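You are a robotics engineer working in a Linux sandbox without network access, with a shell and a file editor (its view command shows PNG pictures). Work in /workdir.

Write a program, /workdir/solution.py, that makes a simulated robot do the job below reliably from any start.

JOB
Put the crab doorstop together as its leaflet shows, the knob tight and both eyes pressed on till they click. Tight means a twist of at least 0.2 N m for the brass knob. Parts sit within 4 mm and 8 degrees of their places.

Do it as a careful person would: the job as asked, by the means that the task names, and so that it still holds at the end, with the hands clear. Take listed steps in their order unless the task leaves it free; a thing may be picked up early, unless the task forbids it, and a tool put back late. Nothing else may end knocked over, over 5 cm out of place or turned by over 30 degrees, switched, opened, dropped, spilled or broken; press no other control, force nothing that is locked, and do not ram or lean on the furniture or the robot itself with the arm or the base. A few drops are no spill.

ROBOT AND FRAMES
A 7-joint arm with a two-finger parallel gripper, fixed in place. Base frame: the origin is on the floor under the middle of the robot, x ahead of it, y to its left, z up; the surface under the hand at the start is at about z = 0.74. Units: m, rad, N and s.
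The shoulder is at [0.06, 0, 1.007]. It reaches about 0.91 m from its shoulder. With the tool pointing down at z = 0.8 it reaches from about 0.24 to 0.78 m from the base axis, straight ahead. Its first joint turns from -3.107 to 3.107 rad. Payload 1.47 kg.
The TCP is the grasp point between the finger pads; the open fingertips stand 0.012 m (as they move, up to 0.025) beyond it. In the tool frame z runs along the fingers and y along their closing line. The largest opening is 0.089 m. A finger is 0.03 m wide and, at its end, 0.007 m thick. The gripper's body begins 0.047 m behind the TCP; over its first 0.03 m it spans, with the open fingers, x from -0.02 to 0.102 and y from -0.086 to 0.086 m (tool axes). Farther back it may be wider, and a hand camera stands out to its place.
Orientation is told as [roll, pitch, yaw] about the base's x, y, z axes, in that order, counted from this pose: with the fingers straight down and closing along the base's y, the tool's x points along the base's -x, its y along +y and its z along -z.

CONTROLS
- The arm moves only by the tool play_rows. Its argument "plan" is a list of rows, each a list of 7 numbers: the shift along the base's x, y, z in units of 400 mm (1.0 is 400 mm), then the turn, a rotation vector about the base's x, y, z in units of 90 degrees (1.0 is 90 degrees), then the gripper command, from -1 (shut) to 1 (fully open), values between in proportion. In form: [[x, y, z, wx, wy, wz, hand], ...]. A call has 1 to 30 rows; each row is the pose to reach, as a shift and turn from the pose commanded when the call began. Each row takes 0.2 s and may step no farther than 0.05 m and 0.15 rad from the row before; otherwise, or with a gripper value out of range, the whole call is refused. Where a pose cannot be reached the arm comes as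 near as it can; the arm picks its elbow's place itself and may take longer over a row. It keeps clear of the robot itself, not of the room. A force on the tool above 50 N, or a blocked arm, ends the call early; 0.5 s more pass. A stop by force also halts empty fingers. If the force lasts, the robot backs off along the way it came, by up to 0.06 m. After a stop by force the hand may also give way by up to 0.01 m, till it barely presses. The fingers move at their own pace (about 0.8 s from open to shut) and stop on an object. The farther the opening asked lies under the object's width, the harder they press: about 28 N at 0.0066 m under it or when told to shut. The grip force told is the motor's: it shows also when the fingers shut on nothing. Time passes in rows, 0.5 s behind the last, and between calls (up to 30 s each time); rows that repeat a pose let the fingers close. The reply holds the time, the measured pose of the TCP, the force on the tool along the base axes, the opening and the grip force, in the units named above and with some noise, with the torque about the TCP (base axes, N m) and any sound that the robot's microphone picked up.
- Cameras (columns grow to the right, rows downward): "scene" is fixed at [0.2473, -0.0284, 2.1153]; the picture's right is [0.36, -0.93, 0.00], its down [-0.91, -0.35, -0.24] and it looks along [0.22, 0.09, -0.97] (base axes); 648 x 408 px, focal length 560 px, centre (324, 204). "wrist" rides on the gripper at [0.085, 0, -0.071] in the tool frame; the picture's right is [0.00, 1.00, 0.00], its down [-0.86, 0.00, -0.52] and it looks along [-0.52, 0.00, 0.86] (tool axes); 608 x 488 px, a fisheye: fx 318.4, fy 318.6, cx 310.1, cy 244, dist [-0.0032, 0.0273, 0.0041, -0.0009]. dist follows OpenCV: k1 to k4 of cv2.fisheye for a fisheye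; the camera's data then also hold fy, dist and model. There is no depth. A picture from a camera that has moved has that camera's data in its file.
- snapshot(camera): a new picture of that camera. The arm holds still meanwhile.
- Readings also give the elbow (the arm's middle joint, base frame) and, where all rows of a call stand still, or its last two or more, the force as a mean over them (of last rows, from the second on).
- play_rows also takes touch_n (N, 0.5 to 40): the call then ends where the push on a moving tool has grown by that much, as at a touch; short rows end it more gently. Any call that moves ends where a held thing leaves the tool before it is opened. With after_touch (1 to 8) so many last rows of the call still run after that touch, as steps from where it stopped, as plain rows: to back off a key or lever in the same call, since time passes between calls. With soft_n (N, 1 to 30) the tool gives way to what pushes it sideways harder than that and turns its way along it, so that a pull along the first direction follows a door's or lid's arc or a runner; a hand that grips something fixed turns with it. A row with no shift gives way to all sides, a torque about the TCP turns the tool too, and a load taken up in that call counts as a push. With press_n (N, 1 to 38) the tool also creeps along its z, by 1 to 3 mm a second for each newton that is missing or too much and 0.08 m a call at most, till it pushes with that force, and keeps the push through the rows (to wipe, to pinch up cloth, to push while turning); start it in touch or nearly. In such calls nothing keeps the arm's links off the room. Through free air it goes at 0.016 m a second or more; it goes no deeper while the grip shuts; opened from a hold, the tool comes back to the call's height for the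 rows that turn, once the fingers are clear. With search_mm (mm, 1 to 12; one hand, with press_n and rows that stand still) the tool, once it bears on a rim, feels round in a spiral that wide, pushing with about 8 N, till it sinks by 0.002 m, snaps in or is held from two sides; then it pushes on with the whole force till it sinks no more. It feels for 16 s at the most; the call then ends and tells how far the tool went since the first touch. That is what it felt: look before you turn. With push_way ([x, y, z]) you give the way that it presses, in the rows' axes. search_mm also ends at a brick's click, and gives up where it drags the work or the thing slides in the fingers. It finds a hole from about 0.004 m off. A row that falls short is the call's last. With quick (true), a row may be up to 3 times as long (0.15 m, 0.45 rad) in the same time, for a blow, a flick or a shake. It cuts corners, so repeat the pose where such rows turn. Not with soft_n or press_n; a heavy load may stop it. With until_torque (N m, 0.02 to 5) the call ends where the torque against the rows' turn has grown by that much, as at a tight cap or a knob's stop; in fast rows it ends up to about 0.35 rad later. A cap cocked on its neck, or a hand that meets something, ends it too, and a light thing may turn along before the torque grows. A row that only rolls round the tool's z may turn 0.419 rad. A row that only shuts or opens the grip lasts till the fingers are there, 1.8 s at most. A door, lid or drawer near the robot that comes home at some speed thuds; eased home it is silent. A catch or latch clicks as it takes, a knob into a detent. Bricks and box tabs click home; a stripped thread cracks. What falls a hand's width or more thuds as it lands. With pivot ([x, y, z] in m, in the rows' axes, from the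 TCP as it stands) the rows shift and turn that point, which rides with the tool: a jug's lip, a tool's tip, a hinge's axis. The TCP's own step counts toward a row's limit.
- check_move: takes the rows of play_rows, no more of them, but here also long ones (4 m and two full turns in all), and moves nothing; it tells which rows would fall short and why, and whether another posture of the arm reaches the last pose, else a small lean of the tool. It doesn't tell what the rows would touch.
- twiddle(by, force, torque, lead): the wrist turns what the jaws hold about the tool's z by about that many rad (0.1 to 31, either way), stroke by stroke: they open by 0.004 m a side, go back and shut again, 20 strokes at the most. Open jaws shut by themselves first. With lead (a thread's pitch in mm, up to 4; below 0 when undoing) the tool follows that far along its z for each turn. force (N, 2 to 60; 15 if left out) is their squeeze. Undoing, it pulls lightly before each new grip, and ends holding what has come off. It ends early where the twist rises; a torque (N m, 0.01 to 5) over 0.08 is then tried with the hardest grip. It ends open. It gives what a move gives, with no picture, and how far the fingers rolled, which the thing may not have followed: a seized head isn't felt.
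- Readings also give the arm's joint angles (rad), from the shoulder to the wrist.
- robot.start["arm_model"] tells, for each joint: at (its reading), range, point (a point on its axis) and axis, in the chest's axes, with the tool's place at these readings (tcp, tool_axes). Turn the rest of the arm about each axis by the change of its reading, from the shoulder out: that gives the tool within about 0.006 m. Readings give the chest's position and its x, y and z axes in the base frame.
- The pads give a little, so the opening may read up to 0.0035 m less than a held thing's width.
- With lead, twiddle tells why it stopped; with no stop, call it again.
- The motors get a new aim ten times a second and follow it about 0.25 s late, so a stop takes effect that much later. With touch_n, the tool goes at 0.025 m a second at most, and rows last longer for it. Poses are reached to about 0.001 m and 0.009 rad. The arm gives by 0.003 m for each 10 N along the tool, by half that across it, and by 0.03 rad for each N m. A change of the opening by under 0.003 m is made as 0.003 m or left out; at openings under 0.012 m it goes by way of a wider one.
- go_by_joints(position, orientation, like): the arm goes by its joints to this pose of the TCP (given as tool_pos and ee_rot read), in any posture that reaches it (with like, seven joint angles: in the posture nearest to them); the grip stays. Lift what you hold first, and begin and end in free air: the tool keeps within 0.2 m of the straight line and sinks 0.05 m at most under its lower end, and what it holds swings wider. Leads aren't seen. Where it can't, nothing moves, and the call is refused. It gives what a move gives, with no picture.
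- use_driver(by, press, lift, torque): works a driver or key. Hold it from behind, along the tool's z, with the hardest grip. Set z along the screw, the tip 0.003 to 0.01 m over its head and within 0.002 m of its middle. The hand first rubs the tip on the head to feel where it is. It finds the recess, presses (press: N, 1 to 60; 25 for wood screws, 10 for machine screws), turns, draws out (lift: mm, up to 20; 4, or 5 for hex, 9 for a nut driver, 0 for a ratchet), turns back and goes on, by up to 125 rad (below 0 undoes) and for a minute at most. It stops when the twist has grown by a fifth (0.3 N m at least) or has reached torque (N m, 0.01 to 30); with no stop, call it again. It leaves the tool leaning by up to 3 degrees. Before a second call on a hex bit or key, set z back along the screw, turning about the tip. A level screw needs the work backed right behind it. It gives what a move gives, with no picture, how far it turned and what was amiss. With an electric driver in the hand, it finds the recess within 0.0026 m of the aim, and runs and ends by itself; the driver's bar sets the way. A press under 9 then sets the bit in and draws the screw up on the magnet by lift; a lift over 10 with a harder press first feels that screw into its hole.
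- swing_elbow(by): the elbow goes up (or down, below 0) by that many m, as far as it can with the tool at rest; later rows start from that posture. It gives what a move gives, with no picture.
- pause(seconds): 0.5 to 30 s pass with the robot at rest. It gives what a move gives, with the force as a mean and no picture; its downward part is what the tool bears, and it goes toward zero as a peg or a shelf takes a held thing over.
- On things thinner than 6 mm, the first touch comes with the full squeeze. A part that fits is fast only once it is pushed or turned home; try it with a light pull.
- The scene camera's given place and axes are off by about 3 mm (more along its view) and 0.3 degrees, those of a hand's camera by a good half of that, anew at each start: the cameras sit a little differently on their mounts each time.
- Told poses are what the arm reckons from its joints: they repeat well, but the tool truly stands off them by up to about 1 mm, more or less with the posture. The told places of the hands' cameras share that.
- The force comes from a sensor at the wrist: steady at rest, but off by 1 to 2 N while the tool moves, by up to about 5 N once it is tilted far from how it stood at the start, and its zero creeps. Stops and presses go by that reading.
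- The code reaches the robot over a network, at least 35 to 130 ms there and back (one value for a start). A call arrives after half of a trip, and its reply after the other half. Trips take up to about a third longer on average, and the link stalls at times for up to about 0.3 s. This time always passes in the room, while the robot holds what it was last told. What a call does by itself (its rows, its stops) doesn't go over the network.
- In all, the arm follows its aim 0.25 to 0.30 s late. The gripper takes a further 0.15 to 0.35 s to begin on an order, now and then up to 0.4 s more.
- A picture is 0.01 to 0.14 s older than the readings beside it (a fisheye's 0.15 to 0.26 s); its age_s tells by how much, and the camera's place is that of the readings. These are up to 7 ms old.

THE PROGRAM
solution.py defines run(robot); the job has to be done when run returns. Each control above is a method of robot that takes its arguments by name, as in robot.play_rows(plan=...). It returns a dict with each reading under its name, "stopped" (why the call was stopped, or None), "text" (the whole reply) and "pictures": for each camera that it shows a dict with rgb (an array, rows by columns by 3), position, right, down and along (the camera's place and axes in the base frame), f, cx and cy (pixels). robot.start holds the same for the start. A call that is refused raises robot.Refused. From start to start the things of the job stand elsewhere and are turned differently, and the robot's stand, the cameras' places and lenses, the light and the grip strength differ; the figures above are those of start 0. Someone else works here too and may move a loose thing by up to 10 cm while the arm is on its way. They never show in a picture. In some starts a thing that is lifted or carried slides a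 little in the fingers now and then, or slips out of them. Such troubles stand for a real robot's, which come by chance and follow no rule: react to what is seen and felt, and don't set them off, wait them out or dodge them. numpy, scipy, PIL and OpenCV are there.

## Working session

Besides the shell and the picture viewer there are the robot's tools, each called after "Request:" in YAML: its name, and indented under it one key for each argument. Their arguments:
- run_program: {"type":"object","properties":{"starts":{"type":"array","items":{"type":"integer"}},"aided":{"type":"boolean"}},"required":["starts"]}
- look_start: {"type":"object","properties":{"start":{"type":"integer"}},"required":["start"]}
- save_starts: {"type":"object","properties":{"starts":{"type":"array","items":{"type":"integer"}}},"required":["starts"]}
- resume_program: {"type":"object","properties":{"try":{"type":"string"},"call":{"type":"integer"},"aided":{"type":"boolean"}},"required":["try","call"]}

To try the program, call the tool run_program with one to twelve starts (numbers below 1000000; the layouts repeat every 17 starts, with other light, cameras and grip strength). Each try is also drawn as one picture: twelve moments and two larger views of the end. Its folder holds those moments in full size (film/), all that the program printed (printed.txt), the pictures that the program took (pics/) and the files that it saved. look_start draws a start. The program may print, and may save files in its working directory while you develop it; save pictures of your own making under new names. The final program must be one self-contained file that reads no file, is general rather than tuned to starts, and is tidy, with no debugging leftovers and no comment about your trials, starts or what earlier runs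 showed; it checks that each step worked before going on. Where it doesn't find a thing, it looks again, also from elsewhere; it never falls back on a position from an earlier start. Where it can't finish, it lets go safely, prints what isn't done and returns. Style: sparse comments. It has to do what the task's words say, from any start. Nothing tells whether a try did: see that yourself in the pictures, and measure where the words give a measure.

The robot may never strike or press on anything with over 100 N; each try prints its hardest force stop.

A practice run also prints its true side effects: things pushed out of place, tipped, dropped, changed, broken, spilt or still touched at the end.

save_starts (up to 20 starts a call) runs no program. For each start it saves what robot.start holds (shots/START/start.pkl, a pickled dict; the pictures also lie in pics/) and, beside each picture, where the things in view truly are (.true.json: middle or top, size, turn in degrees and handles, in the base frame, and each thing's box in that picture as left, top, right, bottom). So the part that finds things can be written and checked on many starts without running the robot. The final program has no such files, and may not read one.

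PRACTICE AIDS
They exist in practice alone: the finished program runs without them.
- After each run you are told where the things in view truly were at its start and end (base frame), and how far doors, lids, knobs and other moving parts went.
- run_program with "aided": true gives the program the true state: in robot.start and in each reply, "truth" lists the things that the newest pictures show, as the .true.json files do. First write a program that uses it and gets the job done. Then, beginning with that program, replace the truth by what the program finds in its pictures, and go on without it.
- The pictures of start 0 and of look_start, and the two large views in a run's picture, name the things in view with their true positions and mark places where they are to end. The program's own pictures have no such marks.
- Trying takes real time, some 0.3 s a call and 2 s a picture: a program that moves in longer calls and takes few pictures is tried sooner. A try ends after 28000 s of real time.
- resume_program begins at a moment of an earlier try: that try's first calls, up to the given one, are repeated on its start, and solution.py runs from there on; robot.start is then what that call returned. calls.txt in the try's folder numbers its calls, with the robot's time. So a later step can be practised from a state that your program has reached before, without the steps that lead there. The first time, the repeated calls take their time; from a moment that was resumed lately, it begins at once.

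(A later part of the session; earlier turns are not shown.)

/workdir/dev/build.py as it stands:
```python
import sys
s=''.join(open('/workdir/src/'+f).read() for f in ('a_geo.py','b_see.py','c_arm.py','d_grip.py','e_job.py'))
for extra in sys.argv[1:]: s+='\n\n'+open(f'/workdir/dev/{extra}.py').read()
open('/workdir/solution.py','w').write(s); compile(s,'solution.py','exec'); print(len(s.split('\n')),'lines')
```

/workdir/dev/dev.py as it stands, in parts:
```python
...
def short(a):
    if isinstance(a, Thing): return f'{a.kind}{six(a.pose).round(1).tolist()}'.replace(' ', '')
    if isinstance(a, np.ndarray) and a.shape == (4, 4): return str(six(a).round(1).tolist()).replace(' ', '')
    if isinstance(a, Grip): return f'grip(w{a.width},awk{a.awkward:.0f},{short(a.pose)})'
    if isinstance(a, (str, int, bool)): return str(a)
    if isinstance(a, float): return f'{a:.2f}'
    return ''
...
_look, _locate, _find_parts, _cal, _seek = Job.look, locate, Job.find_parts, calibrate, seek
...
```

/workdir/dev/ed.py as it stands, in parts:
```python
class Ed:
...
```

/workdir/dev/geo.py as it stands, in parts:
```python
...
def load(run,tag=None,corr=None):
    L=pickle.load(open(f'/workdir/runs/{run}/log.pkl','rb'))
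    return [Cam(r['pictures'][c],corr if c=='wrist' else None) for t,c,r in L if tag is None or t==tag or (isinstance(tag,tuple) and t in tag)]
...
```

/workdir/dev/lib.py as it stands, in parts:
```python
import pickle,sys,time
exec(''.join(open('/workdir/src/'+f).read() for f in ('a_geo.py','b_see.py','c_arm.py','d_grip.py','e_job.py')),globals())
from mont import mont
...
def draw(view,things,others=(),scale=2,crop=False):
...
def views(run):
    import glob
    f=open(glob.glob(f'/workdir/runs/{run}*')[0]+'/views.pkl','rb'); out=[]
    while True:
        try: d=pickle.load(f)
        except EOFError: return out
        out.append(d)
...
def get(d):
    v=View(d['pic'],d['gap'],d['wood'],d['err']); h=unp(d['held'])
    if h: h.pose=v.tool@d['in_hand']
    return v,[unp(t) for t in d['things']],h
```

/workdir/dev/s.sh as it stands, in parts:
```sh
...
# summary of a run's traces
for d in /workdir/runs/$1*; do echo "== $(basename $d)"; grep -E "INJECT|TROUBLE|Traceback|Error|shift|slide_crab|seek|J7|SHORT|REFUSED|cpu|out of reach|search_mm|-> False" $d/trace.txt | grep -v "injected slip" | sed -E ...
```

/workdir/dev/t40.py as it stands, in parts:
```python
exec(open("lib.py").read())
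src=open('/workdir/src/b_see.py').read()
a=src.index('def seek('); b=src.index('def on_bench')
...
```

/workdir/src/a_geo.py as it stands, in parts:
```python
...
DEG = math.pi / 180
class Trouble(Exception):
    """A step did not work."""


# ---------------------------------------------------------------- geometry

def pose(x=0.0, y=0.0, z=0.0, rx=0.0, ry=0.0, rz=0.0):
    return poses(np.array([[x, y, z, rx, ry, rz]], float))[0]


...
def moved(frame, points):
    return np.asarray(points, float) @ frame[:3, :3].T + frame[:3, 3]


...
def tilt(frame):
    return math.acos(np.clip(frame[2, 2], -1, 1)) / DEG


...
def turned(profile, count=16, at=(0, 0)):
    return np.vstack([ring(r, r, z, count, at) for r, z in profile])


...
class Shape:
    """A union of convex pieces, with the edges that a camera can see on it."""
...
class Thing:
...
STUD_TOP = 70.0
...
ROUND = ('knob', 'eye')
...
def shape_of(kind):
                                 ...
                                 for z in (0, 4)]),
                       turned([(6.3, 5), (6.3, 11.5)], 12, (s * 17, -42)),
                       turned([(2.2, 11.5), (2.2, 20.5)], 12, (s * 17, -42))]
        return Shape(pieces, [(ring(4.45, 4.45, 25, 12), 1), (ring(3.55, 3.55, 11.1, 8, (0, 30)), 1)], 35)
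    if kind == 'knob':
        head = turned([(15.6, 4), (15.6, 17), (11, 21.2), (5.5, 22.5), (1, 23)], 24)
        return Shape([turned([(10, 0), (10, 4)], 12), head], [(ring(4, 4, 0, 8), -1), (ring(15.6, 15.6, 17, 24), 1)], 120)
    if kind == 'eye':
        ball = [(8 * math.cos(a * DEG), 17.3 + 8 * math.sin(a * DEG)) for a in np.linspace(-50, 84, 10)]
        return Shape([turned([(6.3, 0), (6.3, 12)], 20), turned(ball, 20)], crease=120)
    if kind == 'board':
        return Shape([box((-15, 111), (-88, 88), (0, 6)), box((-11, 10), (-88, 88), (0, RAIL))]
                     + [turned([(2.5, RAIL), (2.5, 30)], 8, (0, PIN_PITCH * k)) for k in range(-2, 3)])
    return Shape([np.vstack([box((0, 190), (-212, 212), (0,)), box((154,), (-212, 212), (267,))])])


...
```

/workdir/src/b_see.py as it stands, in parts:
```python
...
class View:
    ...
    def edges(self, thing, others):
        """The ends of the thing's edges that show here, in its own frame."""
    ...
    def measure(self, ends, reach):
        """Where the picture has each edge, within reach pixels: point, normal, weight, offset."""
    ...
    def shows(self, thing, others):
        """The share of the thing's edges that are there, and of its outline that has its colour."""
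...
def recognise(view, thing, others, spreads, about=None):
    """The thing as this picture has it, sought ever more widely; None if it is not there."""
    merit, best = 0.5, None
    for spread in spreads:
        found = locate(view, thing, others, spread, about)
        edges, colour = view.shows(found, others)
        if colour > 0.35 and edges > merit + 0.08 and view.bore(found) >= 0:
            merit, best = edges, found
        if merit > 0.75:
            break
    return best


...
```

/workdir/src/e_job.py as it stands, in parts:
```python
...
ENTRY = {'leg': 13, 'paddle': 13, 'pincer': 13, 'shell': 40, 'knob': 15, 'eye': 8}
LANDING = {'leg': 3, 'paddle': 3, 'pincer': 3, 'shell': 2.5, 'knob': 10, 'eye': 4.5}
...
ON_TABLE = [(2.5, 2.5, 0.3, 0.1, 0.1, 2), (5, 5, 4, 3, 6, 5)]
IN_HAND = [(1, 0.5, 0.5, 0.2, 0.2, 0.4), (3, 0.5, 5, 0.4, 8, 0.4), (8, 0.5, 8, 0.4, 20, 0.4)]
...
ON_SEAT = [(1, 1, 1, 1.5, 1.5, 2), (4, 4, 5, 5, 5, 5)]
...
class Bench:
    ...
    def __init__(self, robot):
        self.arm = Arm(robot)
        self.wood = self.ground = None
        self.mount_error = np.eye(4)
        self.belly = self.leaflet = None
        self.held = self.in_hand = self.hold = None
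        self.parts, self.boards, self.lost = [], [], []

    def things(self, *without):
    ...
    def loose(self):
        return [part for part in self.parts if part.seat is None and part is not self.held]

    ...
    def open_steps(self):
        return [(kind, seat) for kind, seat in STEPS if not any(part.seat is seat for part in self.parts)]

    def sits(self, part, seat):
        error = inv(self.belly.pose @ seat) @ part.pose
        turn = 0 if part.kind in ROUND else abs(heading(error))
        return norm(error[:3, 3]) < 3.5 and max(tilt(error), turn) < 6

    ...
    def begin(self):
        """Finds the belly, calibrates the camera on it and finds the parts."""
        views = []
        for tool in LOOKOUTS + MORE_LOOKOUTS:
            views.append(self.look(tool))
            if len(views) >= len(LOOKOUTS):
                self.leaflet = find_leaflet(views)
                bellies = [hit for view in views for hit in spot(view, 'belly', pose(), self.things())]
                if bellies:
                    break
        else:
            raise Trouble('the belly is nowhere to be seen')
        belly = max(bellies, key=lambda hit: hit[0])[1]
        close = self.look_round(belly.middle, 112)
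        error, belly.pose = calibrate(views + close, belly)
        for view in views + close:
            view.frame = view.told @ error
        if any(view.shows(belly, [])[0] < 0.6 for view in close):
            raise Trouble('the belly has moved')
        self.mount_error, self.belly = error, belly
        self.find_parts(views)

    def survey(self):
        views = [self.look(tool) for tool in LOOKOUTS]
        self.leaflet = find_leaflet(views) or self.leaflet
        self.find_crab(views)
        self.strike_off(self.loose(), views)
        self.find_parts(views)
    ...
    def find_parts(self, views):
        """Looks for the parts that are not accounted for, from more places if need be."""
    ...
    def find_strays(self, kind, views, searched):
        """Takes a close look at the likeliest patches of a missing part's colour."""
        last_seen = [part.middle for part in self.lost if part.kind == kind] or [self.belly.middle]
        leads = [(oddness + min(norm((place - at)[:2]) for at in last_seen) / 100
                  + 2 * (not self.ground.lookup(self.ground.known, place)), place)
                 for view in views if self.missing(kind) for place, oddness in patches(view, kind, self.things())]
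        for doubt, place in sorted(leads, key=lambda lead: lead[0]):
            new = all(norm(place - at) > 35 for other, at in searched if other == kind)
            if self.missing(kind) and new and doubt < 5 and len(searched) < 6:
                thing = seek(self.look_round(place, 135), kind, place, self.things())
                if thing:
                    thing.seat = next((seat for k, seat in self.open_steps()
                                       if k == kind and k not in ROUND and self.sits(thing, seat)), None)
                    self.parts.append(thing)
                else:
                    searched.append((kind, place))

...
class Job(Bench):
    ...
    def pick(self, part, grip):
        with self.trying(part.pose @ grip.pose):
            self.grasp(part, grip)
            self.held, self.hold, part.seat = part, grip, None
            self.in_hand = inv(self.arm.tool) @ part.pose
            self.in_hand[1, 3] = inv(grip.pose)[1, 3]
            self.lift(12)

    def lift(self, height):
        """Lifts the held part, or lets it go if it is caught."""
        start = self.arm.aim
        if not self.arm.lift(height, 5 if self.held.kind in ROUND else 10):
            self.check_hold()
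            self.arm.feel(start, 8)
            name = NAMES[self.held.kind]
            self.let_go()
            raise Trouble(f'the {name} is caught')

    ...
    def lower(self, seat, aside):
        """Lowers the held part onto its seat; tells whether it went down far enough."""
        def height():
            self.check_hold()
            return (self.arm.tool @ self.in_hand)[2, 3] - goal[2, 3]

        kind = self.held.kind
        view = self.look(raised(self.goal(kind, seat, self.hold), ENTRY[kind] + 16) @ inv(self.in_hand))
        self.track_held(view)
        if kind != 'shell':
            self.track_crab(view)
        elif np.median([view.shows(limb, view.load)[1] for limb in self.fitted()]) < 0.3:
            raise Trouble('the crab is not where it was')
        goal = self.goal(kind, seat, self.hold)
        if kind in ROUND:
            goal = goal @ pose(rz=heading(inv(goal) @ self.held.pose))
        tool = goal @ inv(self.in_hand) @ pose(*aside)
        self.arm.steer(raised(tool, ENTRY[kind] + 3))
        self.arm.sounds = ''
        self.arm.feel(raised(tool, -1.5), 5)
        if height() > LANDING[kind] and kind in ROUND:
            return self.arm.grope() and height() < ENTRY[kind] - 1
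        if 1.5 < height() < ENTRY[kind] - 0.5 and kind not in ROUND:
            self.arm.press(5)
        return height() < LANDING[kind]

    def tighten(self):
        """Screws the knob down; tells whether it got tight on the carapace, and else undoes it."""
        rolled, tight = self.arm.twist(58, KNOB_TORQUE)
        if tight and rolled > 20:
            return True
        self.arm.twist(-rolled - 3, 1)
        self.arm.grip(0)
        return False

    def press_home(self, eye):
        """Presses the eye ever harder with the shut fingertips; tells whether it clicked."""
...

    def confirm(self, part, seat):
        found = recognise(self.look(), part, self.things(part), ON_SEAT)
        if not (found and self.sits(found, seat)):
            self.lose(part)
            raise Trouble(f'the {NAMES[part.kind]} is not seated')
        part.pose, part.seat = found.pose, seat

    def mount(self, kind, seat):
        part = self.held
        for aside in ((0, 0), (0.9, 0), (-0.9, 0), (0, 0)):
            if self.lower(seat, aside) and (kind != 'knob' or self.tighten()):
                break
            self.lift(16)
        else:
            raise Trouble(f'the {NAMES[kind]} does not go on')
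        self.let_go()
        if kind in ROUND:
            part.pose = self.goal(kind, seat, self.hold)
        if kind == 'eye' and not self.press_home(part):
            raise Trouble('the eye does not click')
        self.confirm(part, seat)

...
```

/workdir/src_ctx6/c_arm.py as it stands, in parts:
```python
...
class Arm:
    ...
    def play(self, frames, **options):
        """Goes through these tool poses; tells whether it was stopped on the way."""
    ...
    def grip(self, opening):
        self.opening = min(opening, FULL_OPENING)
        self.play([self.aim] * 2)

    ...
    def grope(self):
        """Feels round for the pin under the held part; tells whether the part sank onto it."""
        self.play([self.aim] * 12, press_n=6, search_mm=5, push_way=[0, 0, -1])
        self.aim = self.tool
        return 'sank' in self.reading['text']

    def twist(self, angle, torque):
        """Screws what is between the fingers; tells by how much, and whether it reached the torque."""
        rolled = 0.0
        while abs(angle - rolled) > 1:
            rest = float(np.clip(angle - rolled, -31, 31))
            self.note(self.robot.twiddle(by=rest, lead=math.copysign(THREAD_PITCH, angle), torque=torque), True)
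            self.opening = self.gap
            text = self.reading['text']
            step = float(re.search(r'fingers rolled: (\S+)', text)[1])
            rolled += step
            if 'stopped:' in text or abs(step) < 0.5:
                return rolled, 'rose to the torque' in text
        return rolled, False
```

```bash
cd /workdir; grep -n -B14 -A30 "search_mm" runs/025_start15/trace.txt | cut -c1-230 | head -80
```

```text
44-[ 78   978]   twiddle {'by': 23.616999999999997, 'lead': 1.25, 'torque': 0.3} z 84.6 F [ 0.   0.3 -1.7] Tz 0.01 gap 0.0452 fingers rolled: 3.84 | strokes: 4 | stopped: the twist at the wrist rose to the torque asked for
45-[ 78   978]   -> True
46-[ 80   981]  confirm knob[720.5,40.2,54.8,0.0,-0.1,0.9] [0.0,0.0,55.0,0.0,0.0,0.0]
47-[ 82   982]   v12 confirm knob[720.2,39.6,55.2,-0.3,0.6,0.3] d [-0.27 -0.65  0.49 -0.35  0.7  -0.54] shows [0.87 0.84] 52
48-[ 82   982] pick eye[767.1,-297.7,-0.0,-0.0,-0.0,0.0] grip(w15.5,awk14,[-3.1,0.0,29.3,178.7,-0.0,21.9])
49-[ 85   989]  v13 grasp eye[767.8,-297.7,-0.1,0.0,-0.0,0.0] d [ 0.71 -0.02 -0.13  0.01 -0.01  0.  ] shows [0.83 0.82] 30
50-[ 89   994]  play_rows {'touch_n': 6} z 29.7 F [-0.1  0.3 -1.5] Tz -0.01 gap 0.0245 
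51-[ 90   995]  shut on 15.6
52-[ 91   997]  play_rows {'touch_n': 5} z 40.9 F [ 0.   0.5 -1.6] Tz -0.02 gap 0.0156 
53-[ 91   997] mount eye [17.0,-42.0,42.8,0.0,0.0,0.0]
54-[ 91   997]  lower [17.0,-42.0,42.8,0.0,0.0,0.0] 
55-[ 94  1001]   v14 track_held eye[677.7,21.4,67.8,-0.2,0.0,1.0] d [ 0.13  0.09 -0.27  0.02  0.1   0.03] shows [0.97 0.73] 31
56-[ 94  1001]   v14 track_crab shell[720.1,39.7,29.9,-0.0,-0.0,-89.2] d [-0.05 -0.33 -0.13 -0.   -0.   -0.06] shows [0.83 1.  ] 149
57-[ 98  1006]   play_rows {'touch_n': 5} z 81.0 F [ 0.   0.2 -1.4] Tz -0.01 gap 0.0156 stopped in row 5: touch
58:[ 99  1024]   play_rows {'press_n': 6, 'search_mm': 5, 'push_way': [0, 0, -1]} z 73.9 F [ 5.4 -9.5  4. ] Tz -0.06 gap 0.0156 the tool went since the first touch: [-0.0013, 0.0006, -0.0005]
59-[ 99  1024]   -> False
60-[100  1025]  play_rows {'touch_n': 5} z 74.1 F [-2.1  1.1  0.6] Tz -0.01 gap 0.0156 stopped in row 3: touch
61-[101  1026]  play_rows {'touch_n': 8} z 74.0 F [-2.9  1.4  0. ] Tz -0.01 gap 0.0156 
62-[103  1028]  TROUBLE the eye is caught
63-[103  1028] recover
64-[105  1032]  play_rows {'touch_n': 8} z 150.7 F [ 0.   0.4 -1.5] Tz -0.02 gap 0.0248 
65-[106  1033]  survey
66-[115  1043]   v16 track_crab shell[719.6,39.9,29.4,-0.0,0.0,-89.7] d [-0.2  -0.47 -0.61 -0.    0.   -0.52] shows [0.86 0.98] 159
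67-[115  1043]   found belly[719.8,40.5,-1.1,0.1,-0.1,-89.7] leaflet[854.6,55.8,0.0,0.0,0.0,0.5] board[627.8,-232.1,0.0,0.0,0.0,149.4] board[644.2,273.2,0.0,0.0,0.0,178.0] eye[806.8,-231.4,-0.0,0.0,-0.0,-0.2] eye[677.6,22.7,44.2,-
68-[115  1043] pick eye[806.8,-231.4,-0.0,0.0,-0.0,-0.2] grip(w15.5,awk21,[-5.1,0.0,30.2,177.0,-0.0,32.8])
69-[118  1050]  v18 grasp eye[807.5,-231.5,-0.2,0.0,-0.0,-0.2] d [ 0.71 -0.11 -0.19  0.   -0.    0.  ] shows [0.92 0.83] 26
70-[122  1055]  play_rows {'touch_n': 6} z 29.4 F [ 0.2  0.5 -1.4] Tz -0.03 gap 0.0245 
71-[123  1057]  shut on 15.1
72-[124  1058]  play_rows {'touch_n': 5} z 42.1 F [ 0.1  0.5 -1.6] Tz -0.03 gap 0.0151 
73-[124  1058] mount eye [-17.0,-42.0,42.8,0.0,0.0,0.0]
74-[124  1058]  lower [-17.0,-42.0,42.8,0.0,0.0,0.0] 
75-[127  1063]   v19 track_held eye[678.6,56.3,66.7,-0.0,-0.1,0.3] d [ 1.07  0.04 -0.06 -0.01  0.05 -0.01] shows [0.92 0.75] 26
76-[127  1063]   v19 track_crab shell[719.5,39.8,30.0,-0.0,-0.0,-89.6] d [ 0.03 -0.08  0.03 -0.   -0.    0.14] shows [0.93 1.  ] 116
77-[131  1068]   play_rows {'touch_n': 5} z 74.0 F [ 0.   0.2 -0.8] Tz -0.02 gap 0.0151 stopped in row 10: touch
78-[133  1071]  press_home eye[677.4,56.5,42.8,-0.0,0.0,0.4]
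79-[134  1073]   shut on 0.0
80-[138  1078]   play_rows {'touch_n': 5} z 93.4 F [-0.2  0.3 -0.8] Tz 0.01 gap 0.0 stopped in row 9: touch
81-[139  1081]   play_rows {'press_n': 14, 'soft_n': 1, 'push_way': [0, 0, -1]} z 93.0 F [-2.  -0.1 14.8] Tz 0.0 gap 0.0 
82-[140  1084]   play_rows {'press_n': 22, 'soft_n': 1, 'push_way': [0, 0, -1]} z 92.0 F [ 0.6  0.7 20.9] Tz 0.02 gap 0.0 heard: snap
83-[142  1087]   -> True
84-[142  1087]  confirm eye[677.4,56.5,42.8,-0.0,0.0,0.4] [-17.0,-42.0,42.8,0.0,0.0,0.0]
85-[144  1088]   v20 confirm eye[678.0,56.6,42.7,0.1,-2.6,0.5] d [ 0.58  0.1  -0.17  0.12 -2.63  0.06] shows [0.95 0.5 ] 42
86-[144  1088] pick eye[677.6,22.7,44.2,-0.6,-0.9,0.2] grip(w15.5,awk0,[0.0,-0.0,26.4,-180.0,0.0,0.0])
87-[147  1092]  v21 grasp eye[678.2,22.3,44.2,-0.6,-0.9,0.3] d [ 0.6  -0.35 -0.    0.01 -0.01  0.09] shows [0.92 0.49] 38
88-[151  1098]  play_rows {'touch_n': 6} z 70.3 F [ 0.1  0.2 -1.5] Tz 0.01 gap 0.0248 
```

```bash
cd /workdir/dev; cat > t48.py <<'E'
exec(open("lib.py").read())
V=views('024_start3')
ims=[]
for n in (50,53,60,70):
    v,T,h=get(V[n])
    tgt=v.tool@pose(z=50)
    e=min([t for t in T if t.kind=='eye'],key=lambda t:norm(t.middle-tgt[:3,3]))
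    O=[t for t in T if t is not e]
    r=_locate(v,e,O,ON_TABLE[0])
    print(n,short(e),short(r),v.shows(r,O))
    im=draw(v,[r],O,5,True); ims.append(cv2.resize(im,(300,int(300*im.shape[0]/im.shape[1]))))
H=max(i.shape[0] for i in ims)
cv2.imwrite('/workdir/v/a.png',np.hstack([np.pad(i,((0,H-i.shape[0]),(0,0),(0,0))) for i in ims]))
E
OMP_NUM_THREADS=1 python t48.py; sed -n 88,125p ../runs/025_start15/trace.txt | cut -c1-200
```

```text
50 eye[764.1,-142.7,-0.0,0.0,-0.0,-0.0] eye[764.8,-143.1,-0.2,0.0,0.0,-0.2] (0.7567567567567568, 0.8192307692307692)
53 eye[810.1,-273.3,-0.0,-0.0,-0.0,0.0] eye[810.3,-273.7,-0.1,0.0,0.0,0.0] (0.48148148148148145, 0.8265682656826568)
60 eye[811.4,-274.0,0.0,-0.0,-0.0,-106.2] eye[811.2,-273.1,-0.1,-0.0,0.0,-106.2] (0.5, 0.8638132295719845)
70 eye[811.3,-273.9,0.0,-0.0,-0.0,-109.7] eye[811.3,-273.4,-0.1,0.0,-0.0,-109.7] (0.5925925925925926, 0.8555555555555555)
[151  1098]  play_rows {'touch_n': 6} z 70.3 F [ 0.1  0.2 -1.5] Tz 0.01 gap 0.0248 
[152  1099]  shut on 15.6
[153  1100]  play_rows {'touch_n': 5} z 82.2 F [ 0.   0.2 -1.7] Tz 0.0 gap 0.0156 
[153  1100] mount eye [17.0,-42.0,42.8,0.0,0.0,0.0]
[153  1100]  lower [17.0,-42.0,42.8,0.0,0.0,0.0] 
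[156  1103]   v22 track_held eye[677.1,22.3,66.9,0.1,-0.1,0.7] d [ 0.3  -0.11 -0.2   0.15  0.01 -0.01] shows [0.92 0.8 ] 36
[156  1103]   v22 track_crab shell[719.6,39.8,29.8,-0.0,-0.0,-89.7] d [ 0.02  0.11 -0.23 -0.   -0.   -0.1 ] shows [0.87 0.96] 151
[160  1109]   play_rows {'touch_n': 5} z 70.2 F [-0.1  0.3 -0.9] Tz 0.01 gap 0.0156 stopped in row 10: touch
[162  1112]  press_home eye[677.7,22.6,42.6,-0.0,0.0,0.3]
[163  1113]   shut on 0.0
[167  1118]   play_rows {'touch_n': 5} z 93.6 F [-0.5  0.3 -1. ] Tz 0.01 gap 0.0 stopped in row 8: touch
[168  1121]   play_rows {'press_n': 14, 'soft_n': 1, 'push_way': [0, 0, -1]} z 92.1 F [-0.7 -0.1 12.7] Tz 0.0 gap 0.0 heard: snap
[170  1124]   -> True
[170  1124]  confirm eye[677.7,22.6,42.6,-0.0,0.0,0.3] [17.0,-42.0,42.8,0.0,0.0,0.0]
[172  1126]   v23 confirm eye[678.1,22.6,42.4,-0.1,-1.9,0.5] d [ 0.36  0.03 -0.17 -0.08 -1.91  0.14] shows [0.93 0.5 ] 42
[172  1126] recover
[174  1130]  play_rows {'touch_n': 8} z 149.9 F [ 0.   0.4 -1.6] Tz 0.01 gap 0.0887 
[175  1131]  survey
[184  1140]   v25 track_crab shell[719.7,40.0,29.6,-0.0,0.0,-89.8] d [-0.15  0.03 -0.45 -0.   -0.   -0.14] shows [0.86 1.  ] 148
[184  1140]   found belly[719.9,40.6,-0.9,0.1,-0.1,-89.8] leaflet[854.7,56.6,0.0,0.0,0.0,0.5] board[627.8,-232.1,0.0,0.0,0.0,149.4] board[644.2,273.2,0.0,0.0,0.0,178.0]
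[184  1140] cpu 10
```

View /workdir/v/a.png

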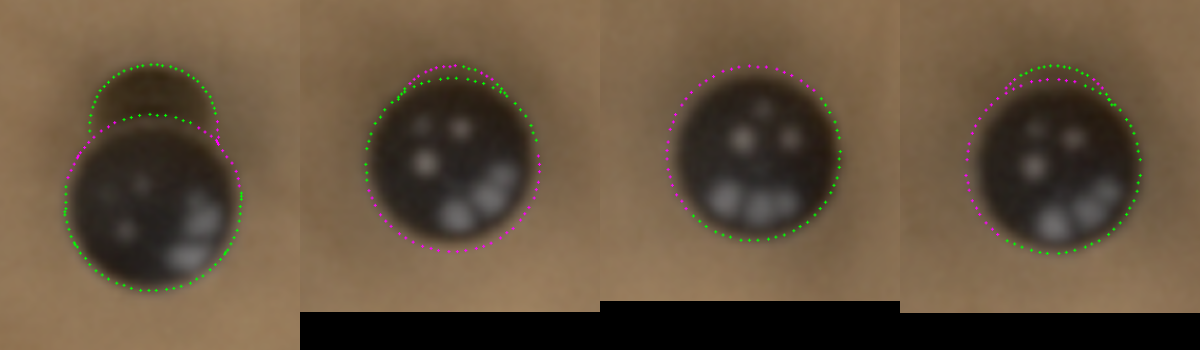

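```bash
cd /workdir/dev; cat > t49.py <<'E'
exec(open("lib.py").read())
import glob,os,re
def eye(r,zc,rs):
    ball = [(r * math.cos(a * DEG), zc + r * math.sin(a * DEG)) for a in np.linspace(-50, 84, 10)]
    return Shape([turned([(rs, 0), (rs, 12)], 20), turned(ball, 20)], crease=120)
cases=[]
for d in sorted(glob.glob('/workdir/runs/01[5-9]*')+glob.glob('/workdir/runs/02*')):
    if not os.path.exists(d+'/views.pkl'): continue
    tr=open(d+'/trace.txt').read()
    hits=re.findall(r'v(\d+) (grasp|track_held|confirm) eye\[([^\]]*)\]',tr)
    if not hits: continue
    V=views(os.path.basename(d)+'/..'[:0]) if False else None
    f=open(d+'/views.pkl','rb'); V=[]
    while True:
        try: V.append(pickle.load(f))
        except EOFError: break
    seen=set()
    for n,who,p in hits:
        if n in seen: continue
        seen.add(n)
        cases.append((os.path.basename(d),int(n),who,pose(*map(float,p.split(','))),V[int(n)]))
pickle.dump(cases,open('eyes.pkl','wb'))
print(len(cases))
shapes={(r,zc,rs):eye(r,zc,rs) for r,zc,rs in [(8,17.3,6.3),(7.85,17.3,6.3),(7.7,17.3,6.3),(7.55,17.3,6.3),(7.7,17.3,6.1),(7.85,17.3,6.1),(7.7,17.0,6.1),(7.7,17.6,6.1),(7.7,17.3,5.9)]}
res={}
for name,n,who,P,d in cases[::2]:
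    v,T,h=get(d)
    O=[t for t in T if norm(t.pose[:3,3]-P[:3,3])>5] if who!='track_held' else []
    for k,s in shapes.items():
        t=Thing('eye',P,s)
        r=_locate(v,t,O,{'grasp':ON_TABLE[0],'track_held':IN_HAND[0],'confirm':ON_SEAT[0]}[who], v.tool@pose(z=10) if who=='track_held' else None)
        e=v.edges(r,O)
        off=abs(v.measure(moved(r.pose,e),2)[3])
        res.setdefault((who,k),[]).append((np.mean(off<1.1),np.mean(off<0.5)))
for (who,k),a in sorted(res.items()):
    a=np.array(a); print(who,k,len(a),a.mean(0),np.percentile(a[:,0],(0,10)))
E
OMP_NUM_THREADS=1 timeout 570 python t49.py
```

```text
103
confirm (7.55, 17.3, 6.3) 12 [0.92 0.73] [0.83 0.86]
confirm (7.7, 17.0, 6.1) 12 [0.91 0.72] [0.81 0.88]
confirm (7.7, 17.3, 5.9) 12 [0.9  0.68] [0.79 0.88]
confirm (7.7, 17.3, 6.1) 12 [0.89 0.75] [0.83 0.84]
confirm (7.7, 17.3, 6.3) 12 [0.89 0.75] [0.81 0.84]
confirm (7.7, 17.6, 6.1) 12 [0.9  0.75] [0.81 0.88]
confirm (7.85, 17.3, 6.1) 12 [0.92 0.74] [0.86 0.88]
confirm (7.85, 17.3, 6.3) 12 [0.91 0.76] [0.83 0.85]
confirm (8, 17.3, 6.3) 12 [0.9  0.76] [0.78 0.86]
grasp (7.55, 17.3, 6.3) 15 [0.9  0.69] [0.79 0.83]
grasp (7.7, 17.0, 6.1) 15 [0.87 0.69] [0.81 0.82]
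grasp (7.7, 17.3, 5.9) 15 [0.84 0.66] [0.76 0.77]
grasp (7.7, 17.3, 6.1) 15 [0.92 0.68] [0.85 0.88]
grasp (7.7, 17.3, 6.3) 15 [0.93 0.72] [0.81 0.87]
grasp (7.7, 17.6, 6.1) 15 [0.94 0.69] [0.81 0.88]
grasp (7.85, 17.3, 6.1) 15 [0.91 0.61] [0.78 0.85]
grasp (7.85, 17.3, 6.3) 15 [0.91 0.66] [0.79 0.84]
grasp (8, 17.3, 6.3) 15 [0.83 0.58] [0.48 0.66]
track_held (7.55, 17.3, 6.3) 25 [0.86 0.63] [0.56 0.79]
track_held (7.7, 17.0, 6.1) 25 [0.82 0.53] [0.58 0.74]
track_held (7.7, 17.3, 5.9) 25 [0.83 0.49] [0.64 0.7 ]
track_held (7.7, 17.3, 6.1) 25 [0.87 0.61] [0.61 0.76]
track_held (7.7, 17.3, 6.3) 25 [0.86 0.67] [0.61 0.77]
track_held (7.7, 17.6, 6.1) 25 [0.85 0.67] [0.59 0.73]
track_held (7.85, 17.3, 6.1) 25 [0.89 0.72] [0.56 0.8 ]
track_held (7.85, 17.3, 6.3) 25 [0.89 0.73] [0.59 0.81]
track_held (8, 17.3, 6.3) 25 [0.9  0.78] [0.65 0.83]
```

```bash
cd /workdir; sed -n 96,101p runs/024_start3/trace.txt | cut -c1-200; grep -h "TROUBLE" runs/01[0-9]*/trace.txt runs/02*/trace.txt | sed -E 's/.*TROUBLE //; s/row [0-9]+/row/; s/; the comm.*//' | cut -c1-80| sort | uniq -c | sort -rn | head -30; grep -h -c "press_home" runs/*/trace.txt | paste -sd+ | bc; grep -h "search_mm" runs/*/trace.txt | cut -c1-220 | tail -8
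```

```text
[195   957]   v34 track_crab belly[710.3,42.2,0.3,-0.0,0.0,-90.5] d [-0.48  0.19  0.29 -0.    0.   -0.03] shows [0.92 0.83] 77
[199   964]   play_rows {'touch_n': 5} z 40.7 F [-2.2  0.   0.7] Tz 0.03 gap 0.014 
[201   966]  confirm pincer[669.8,8.3,15.2,-0.4,0.1,-152.6] [34.0,-40.0,16.0,0.0,0.0,-62.0]
[203   968]   v35 confirm pincer[668.9,8.0,12.8,-0.1,0.3,-152.6] d [ 0.96 -0.11 -2.42 -0.13  0.22 -0.05] shows [1.   0.99] 53
[203   968]   lose pincer[669.8,8.3,15.2,-0.4,0.1,-152.6]
[203   968]   TROUBLE the pincer is not seated
     60 the arm stopped: injected slip
     21 the arm stopped: stopped in row: the held thing left the tool
     18 the crab is not where it was
     17 the arm stopped: out of reach
     15 the walking leg does not go on
     13 the brass knob is caught
     11 the fingers did not get the walking leg
     11 the brass knob does not go on
      8 the walking leg is not where it was
      7 the eye does not go on
      6 the hand cannot get at the walking leg
      4 the brass knob is not where it was
      2 the pincer is not seated
      2 the fingers did not get the swimming paddle
      2 the eye is not where it was
      2 the eye is caught
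      2 the carapace is caught
      2 no walking leg is to be seen
      1 the walking leg is not seated
      1 the walking leg has slipped from the fingers
      1 the swimming paddle is caught
      1 the swimming paddle does not go on
      1 the hand cannot get at the brass knob
      1 the fingers did not get the brass knob
      1 the brass knob does not run on its thread
      1 the belly has moved
[1170  2382]   play_rows {'press_n': 6, 'search_mm': 5, 'push_way': [0, 0, -1]} z 97.1 F [ 2.3 -0.2  5.4] Tz -0.02 gap 0.032 the tool went since the first touch: [0.0003, -0.0064, -0.0004]
[1177  2406]   play_rows {'press_n': 6, 'search_mm': 5, 'push_way': [0, 0, -1]} z 96.8 F [-1.1 -3.7  7.7] Tz -0.02 gap 0.032 the tool went since the first touch: [-0.0055, -0.0005, -0.0003]
[1217  2481]   play_rows {'press_n': 6, 'search_mm': 5, 'push_way': [0, 0, -1]} z 97.0 F [-1.8 -3.5  7.7] Tz -0.02 gap 0.032 the tool went since the first touch: [-0.0056, -0.0004, -0.0005]
[1226  2508]   play_rows {'press_n': 6, 'search_mm': 5, 'push_way': [0, 0, -1]} z 96.8 F [-2.1 -1.3  6.8] Tz -0.02 gap 0.032 the tool went since the first touch: [-0.0049, 0.003, -0.0002]
[1235  2534]   play_rows {'press_n': 6, 'search_mm': 5, 'push_way': [0, 0, -1]} z 96.3 F [0.  0.3 5.9] Tz 0.0 gap 0.032 the tool went since the first touch: [-0.0003, -0.0071, -0.0007]
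[1244  2560]   play_rows {'press_n': 6, 'search_mm': 5, 'push_way': [0, 0, -1]} z 96.2 F [-0.1 -3.8  7. ] Tz -0.03 gap 0.032 the tool went since the first touch: [-0.005, -0.0028, -0.0005]
[639  1093]   play_rows {'press_n': 6, 'search_mm': 5, 'push_way': [0, 0, -1]} z 89.7 F [0.5 0.1 1.5] Tz 0.04 gap 0.0312 the tool went since the first touch: [0.0002, -0.0001, -0.0001] | stopped in row 12: it sank and be
[ 99  1024]   play_rows {'press_n': 6, 'search_mm': 5, 'push_way': [0, 0, -1]} z 73.9 F [ 5.4 -9.5  4. ] Tz -0.06 gap 0.0156 the tool went since the first touch: [-0.0013, 0.0006, -0.0005]bash: bc: command not found
```

```bash
cd /workdir; rm -rf src_ctx7; cp -r src src_ctx7; cd dev; cat ed.py; cat > e7.py <<'E'
exec(open('ed.py').read())
rep=Ed('a_geo.py')
rep("ball = [(8 * math.cos(a * DEG), 17.3 + 8 * math.sin(a * DEG)) for a in np.linspace(-50, 84, 10)]",
    "ball = [(7.85 * math.cos(a * DEG), 17.3 + 7.85 * math.sin(a * DEG)) for a in np.linspace(-50, 84, 10)]")
rep('''    """A step did not work."""
''','''    """A step did not work."""


class Caught(Trouble):
    """A part did not give to a light pull."""
''')
rep=Ed('b_see.py')
rep("    merit, best = 0.5, None\n","    merit, best = 0.4 if thing.kind == 'eye' else 0.5, None\n")
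rep=Ed('c_arm.py')
rep('''        """Feels round for the pin under the held part; tells whether the part sank onto it."""
        self.play([self.aim] * 12, press_n=6, search_mm=5, push_way=[0, 0, -1])
        self.aim = self.tool
        return 'sank' in self.reading['text']
''','''        """Feels round for the pin under the held part."""
        self.play([self.aim] * 12, press_n=6, search_mm=5, push_way=[0, 0, -1])
        self.aim = self.tool
''')
rep('''        return rolled, False
''','''        return rolled, False

    def unscrew(self, angle):
        self.twist(-angle, 1)
        self.grip(0)
''')
rep=Ed('e_job.py')
rep("        self.parts, self.boards, self.lost = [], [], []\n","        self.parts, self.boards, self.lost, self.fastened = [], [], [], []\n")
rep("        return norm(error[:3, 3]) < 3.5 and max(tilt(error), turn) < 6",
    "        return norm(error[:2, 3]) < 3.2 and -5 < error[2, 3] < 3.2 and max(tilt(error), turn) < 6")
rep('''                    thing.seat = next((seat for k, seat in self.open_steps()
                                       if k == kind and k not in ROUND and self.sits(thing, seat)), None)
''','''                    seats = [seat for k, seat in self.open_steps()
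                             if k == kind and (k not in ROUND or any(seat is done for done in self.fastened))]
                    thing.seat = next((seat for seat in seats if self.sits(thing, seat)), None)
''')
rep('''            self.in_hand[1, 3] = inv(grip.pose)[1, 3]
            self.lift(12)
''','''            self.in_hand[1, 3] = inv(grip.pose)[1, 3]
            if part.kind == 'knob' and norm(part.middle - moved(self.belly.pose, (0, 0, STUD_TOP))) < 9:
                self.arm.unscrew(45)
            self.lift(12)
''')
rep("            raise Trouble(f'the {name} is caught')","            raise Caught(f'the {name} is caught')")
rep('''            return self.arm.grope() and height() < ENTRY[kind] - 1
''','''            self.arm.grope()
            return height() < ENTRY[kind] - 3
''')
rep('''        self.arm.twist(-rolled - 3, 1)
        self.arm.grip(0)
        return False
''','''        self.arm.unscrew(rolled + 3)
        return False
''')
rep('''    def confirm(self, part, seat):
''','''    def holds_fast(self, part):
        """Tries a part with a light pull; if it gives, it is in the hand again."""
        try:
            self.pick(part, self.hold)
        except Caught:
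            return True
        return False

    def confirm(self, part, seat):
''')
rep('''        if kind == 'eye' and not self.press_home(part):
            raise Trouble('the eye does not click')
''','''        if kind == 'eye' and not (self.press_home(part) or self.holds_fast(part)):
            raise Trouble('the eye does not click')
        self.fastened.append(seat)
''')
E
python e7.py; grep -h -B8 "it sank and" ../runs/*/trace.txt | cut -c1-200 | tail -30
```

```text
class Ed:
    def __init__(s,f): s.f='/workdir/src/'+f; s.s=open(s.f).read()
    def __call__(s,a,b):
        assert s.s.count(a)==1,(s.s.count(a),a)
        s.s=s.s.replace(a,b); open(s.f,'w').write(s.s)
--
[638  1271]  play_rows {'touch_n': 6} z 25.6 F [ 0.1 -0.2  0.3] Tz 0.0 gap 0.0235 
[640  1274]  play_rows {'touch_n': 5} z 37.7 F [ 0.  -0.5  0. ] Tz -0.02 gap 0.0152 
[640  1274] mount eye [17.0,-42.0,42.8,0.0,0.0,0.0]
[640  1274]  lower [17.0,-42.0,42.8,0.0,0.0,0.0] 
[643  1279]   v101 track_held eye[649.0,9.7,66.6,0.2,-0.2,1.0] d [-0.05  0.55 -0.1  -0.15 -0.    0.  ] shows [0.74 0.75] 31
[643  1279]   v101 track_held eye[650.0,9.7,68.1,-0.3,2.0,1.0] d [ 1.58  0.43 -1.58 -0.62 -2.19 -0.01] shows [0.83 0.77] 30
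[643  1279]   v101 track_crab shell[691.1,27.0,29.9,-0.0,-0.0,-89.1] d [ 0.5   0.15 -0.07  0.   -0.   -0.05] shows [0.82 0.9 ] 176
[647  1284]   play_rows {'touch_n': 5} z 76.3 F [-0.4 -0.6  0.9] Tz 0.01 gap 0.0152 stopped in row 5: touch
[648  1290]   play_rows {'press_n': 6, 'search_mm': 5, 'push_way': [0, 0, -1]} z 69.8 F [ 0.6 -0.7  1.4] Tz -0.01 gap 0.0152 the tool went since the first touch: [0.0011, 0.0002, 0.0] | stopped in row
--
[544   916]  play_rows {'touch_n': 6} z 25.6 F [-0.3  0.   0.8] Tz 0.0 gap 0.0426 
[545   918]  shut on 31.2
[546   920]  play_rows {'touch_n': 5} z 38.2 F [-0.6 -0.1 -0.5] Tz -0.01 gap 0.0312 
[546   920] mount knob [0.0,0.0,55.0,0.0,0.0,0.0]
[546   920]  lower [0.0,0.0,55.0,0.0,0.0,0.0] 
[549   924]   v96 track_held knob[708.7,31.2,86.0,0.1,-0.0,0.5] d [-0.77  0.12 -0.33  0.03 -0.14  0.  ] shows [0.92 0.71] 38
[549   924]   v96 track_crab shell[710.1,32.0,30.0,0.0,0.0,-89.6] d [ 0.36  0.2  -0.    0.    0.   -0.01] shows [0.82 0.92] 131
[553   930]   play_rows {'touch_n': 5} z 94.9 F [-0.2  0.3 -0.9] Tz 0.0 gap 0.0312 stopped in row 6: touch
[554   936]   play_rows {'press_n': 6, 'search_mm': 5, 'push_way': [0, 0, -1]} z 87.9 F [0.  0.6 0.5] Tz 0.01 gap 0.0312 the tool went since the first touch: [-0.0004, 0.0, -0.0004] | stopped in row 1
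--
[629  1074]  play_rows {'touch_n': 6} z 26.6 F [-0.1  0.4  0.2] Tz 0.04 gap 0.0428 
[630  1075]  shut on 31.6
[631  1077]  play_rows {'touch_n': 5} z 38.1 F [-0.3  0.5 -0.6] Tz 0.03 gap 0.0316 
[631  1077] mount knob [0.0,0.0,55.0,0.0,0.0,0.0]
[631  1077]  lower [0.0,0.0,55.0,0.0,0.0,0.0] 
[634  1081]   v107 track_held knob[722.5,38.8,86.6,-0.1,0.2,-2.0] d [ 0.82  0.1  -0.13 -0.02 -0.04  0.01] shows [0.98 0.69] 46
[634  1081]   v107 track_crab shell[721.5,39.6,30.4,0.0,-0.0,-92.1] d [ 0.31 -0.31  0.38  0.   -0.   -0.  ] shows [0.84 0.94] 127
[638  1087]   play_rows {'touch_n': 5} z 97.1 F [-0.2  0.5  0.7] Tz 0.03 gap 0.0316 stopped in row 6: touch
[639  1093]   play_rows {'press_n': 6, 'search_mm': 5, 'push_way': [0, 0, -1]} z 89.7 F [0.5 0.1 1.5] Tz 0.04 gap 0.0312 the tool went since the first touch: [0.0002, -0.0001, -0.0001] | stopped in ro
```

```bash
cd /workdir/dev; cat > e8.py <<'E'
exec(open('ed.py').read())
rep=Ed('e_job.py')
rep('''        if height() > LANDING[kind] and kind in ROUND:
            self.arm.grope()
            return height() < ENTRY[kind] - 3
        if 1.5 < height() < ENTRY[kind] - 0.5 and kind not in ROUND:
''','''        if kind in ROUND and height() > LANDING[kind]:
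            self.arm.grope()
        if kind not in ROUND and 1.5 < height() < ENTRY[kind] - 0.5:
''')
rep('''                    seats = [seat for k, seat in self.open_steps()
                             if k == kind and (k not in ROUND or any(seat is done for done in self.fastened))]
                    thing.seat = next((seat for seat in seats if self.sits(thing, seat)), None)
''','')
rep('''            self.find_parts(views)

    def strike_off''','''            self.find_parts(views)
        for part, (kind, seat) in itertools.product(self.loose(), self.open_steps()):
            secure = kind not in ROUND or any(seat is other for other in self.fastened)
            if part.kind == kind and secure and self.sits(part, seat):
                part.seat = seat

    def strike_off''')
E
python e8.py; cat inj.py; cat prep.py; cat res.py; cat x.py | cut -c1-200 | head -20
```

```text
# fault injection: lets the held part fall during a carry
import zlib
_play = Arm.play; _init = Job.__init__
def _jinit(self, robot):
    _init(self, robot); _S['job'] = self
    rng = np.random.default_rng(zlib.crc32(robot.start['pictures']['wrist']['rgb'].tobytes()))
    _S['rng'] = rng; _S['picks'] = 0; _S['drops'] = set(rng.choice(np.arange(1, 15), 3, replace=False).tolist()); _S['armed'] = False
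Job.__init__ = _jinit
_mount = Job.mount
def mount(self, kind, seat):
    _S['picks'] += 1; _S['armed'] = _S['picks'] in _S['drops']
    return _mount(self, kind, seat)
Job.mount = mount
def play(self, frames, **o):
    j = _S['job']
    if _S['armed'] and j and j.held and not o and len(frames) > 2:
        _S['armed'] = False
        k = int(_S['rng'].integers(1, len(frames) + 1)); _play(self, frames[:k])
        say('INJECT drop', short(j.held.at(self.tool @ j.in_hand)))
        self.opening = self.gap + 14; _play(self, [self.aim] * 3); self.opening = 0; _play(self, [self.aim] * 3)
        self.reading = dict(self.reading, stopped='injected slip'); return True
    return _play(self, frames, **o)
Arm.play = play
# usage: prep.py run:view ... -> writes x.py and prints the call numbers
exec(open("/workdir/dev/lib.py").read())
import re
cases=[]
for a in sys.argv[1:]:
    run,k=a.split(':'); k=int(k); V=views(run)
    L=[l for l in open(f'/workdir/runs/{run}/calls.txt') if re.match(r'\s*\d+',l) and 'check_move' not in l]
    print(run,k,L[V[k]['call']-1].strip()[:80]); cases.append((run,k,V[k]['pic']['rgb'][100:110,100:110].tolist()))
open('/workdir/dev/x.py','w').write(f'''CASES = {cases!r}
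def _run(robot):
    rgb = robot.start['pictures']['wrist']['rgb'][100:110, 100:110].astype(float)
    run_, k, _ = min(CASES, key=lambda c: abs(rgb - np.array(c[2])).mean()); say('case', run_, k)
    job = restore(robot, run_, k)
    try:
        job.assemble(); print('The crab doorstop is together.')
    except (Trouble, robot.Refused) as trouble:
        print('Stopped:', trouble, [k for k, _ in job.open_steps()])
''')
def restore(robot, run_, k=-1):
    import glob
    f = open(glob.glob(f'/workdir/runs/{run_}*')[0] + '/views.pkl', 'rb'); V = []
    try:
        while True: V.append(pickle.load(f))
    except EOFError: pass
    d = V[k]
    if 'finger_gap' not in robot.start: robot.start = robot.pause(seconds=0.5)
    j = Job(robot); j.wood, j.mount_error = d['wood'], d['err']; j.arm.opening = j.arm.gap
    for kind, T, seat in d['things']:
        t = Thing(kind, T)
        if kind == 'belly': j.belly = t
        elif kind == 'leaflet': j.leaflet = t
        elif kind == 'board': j.boards.append(t)
        else:
            j.parts.append(t)
            if seat is not None: t.seat = next(s for _, s in STEPS if np.allclose(s, seat))
    if d['held']:
        j.held = Thing(*d['held'][:2]); j.parts.append(j.held); j.in_hand = d['in_hand']; j.arm.opening = 0
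        j.hold = min(grips(j.held.kind), key=lambda g: (lambda a: a[0] + a[1])(apart(inv(g.pose), j.in_hand)))
    j.ground = Ground([View(x['pic'], x['gap'], j.wood, j.mount_error) for x in V[:3]], [Thing(a, b) for a, b, c in V[6]['things'] if a != 'leaflet'])
    return j
def tr(r, name):
    return [(t['centre'], t['yaw'], t['tilt']) for t in r.get('truth', []) if t['name'] == name]
CASES = [('021_start6', 83, [[[113, 88, 58], [113, 88, 57], [113, 89, 58], [115, 90, 59], [115, 89, 59], [114, 88, 58], [116, 90, 59], [117, 91, 60], [121, 95, 63], [120, 94, 62]], [[113, 88, 57], [11
def _run(robot):
    rgb = robot.start['pictures']['wrist']['rgb'][100:110, 100:110].astype(float)
    run_, k, _ = min(CASES, key=lambda c: abs(rgb - np.array(c[2])).mean()); say('case', run_, k)
    job = restore(robot, run_, k)
    try:
        job.assemble(); print('The crab doorstop is together.')
    except (Trouble, robot.Refused) as trouble:
        print('Stopped:', trouble, [k for k, _ in job.open_steps()])
```

```bash
cd /workdir; python dev/build.py dev
```

```text
1901 lines
```

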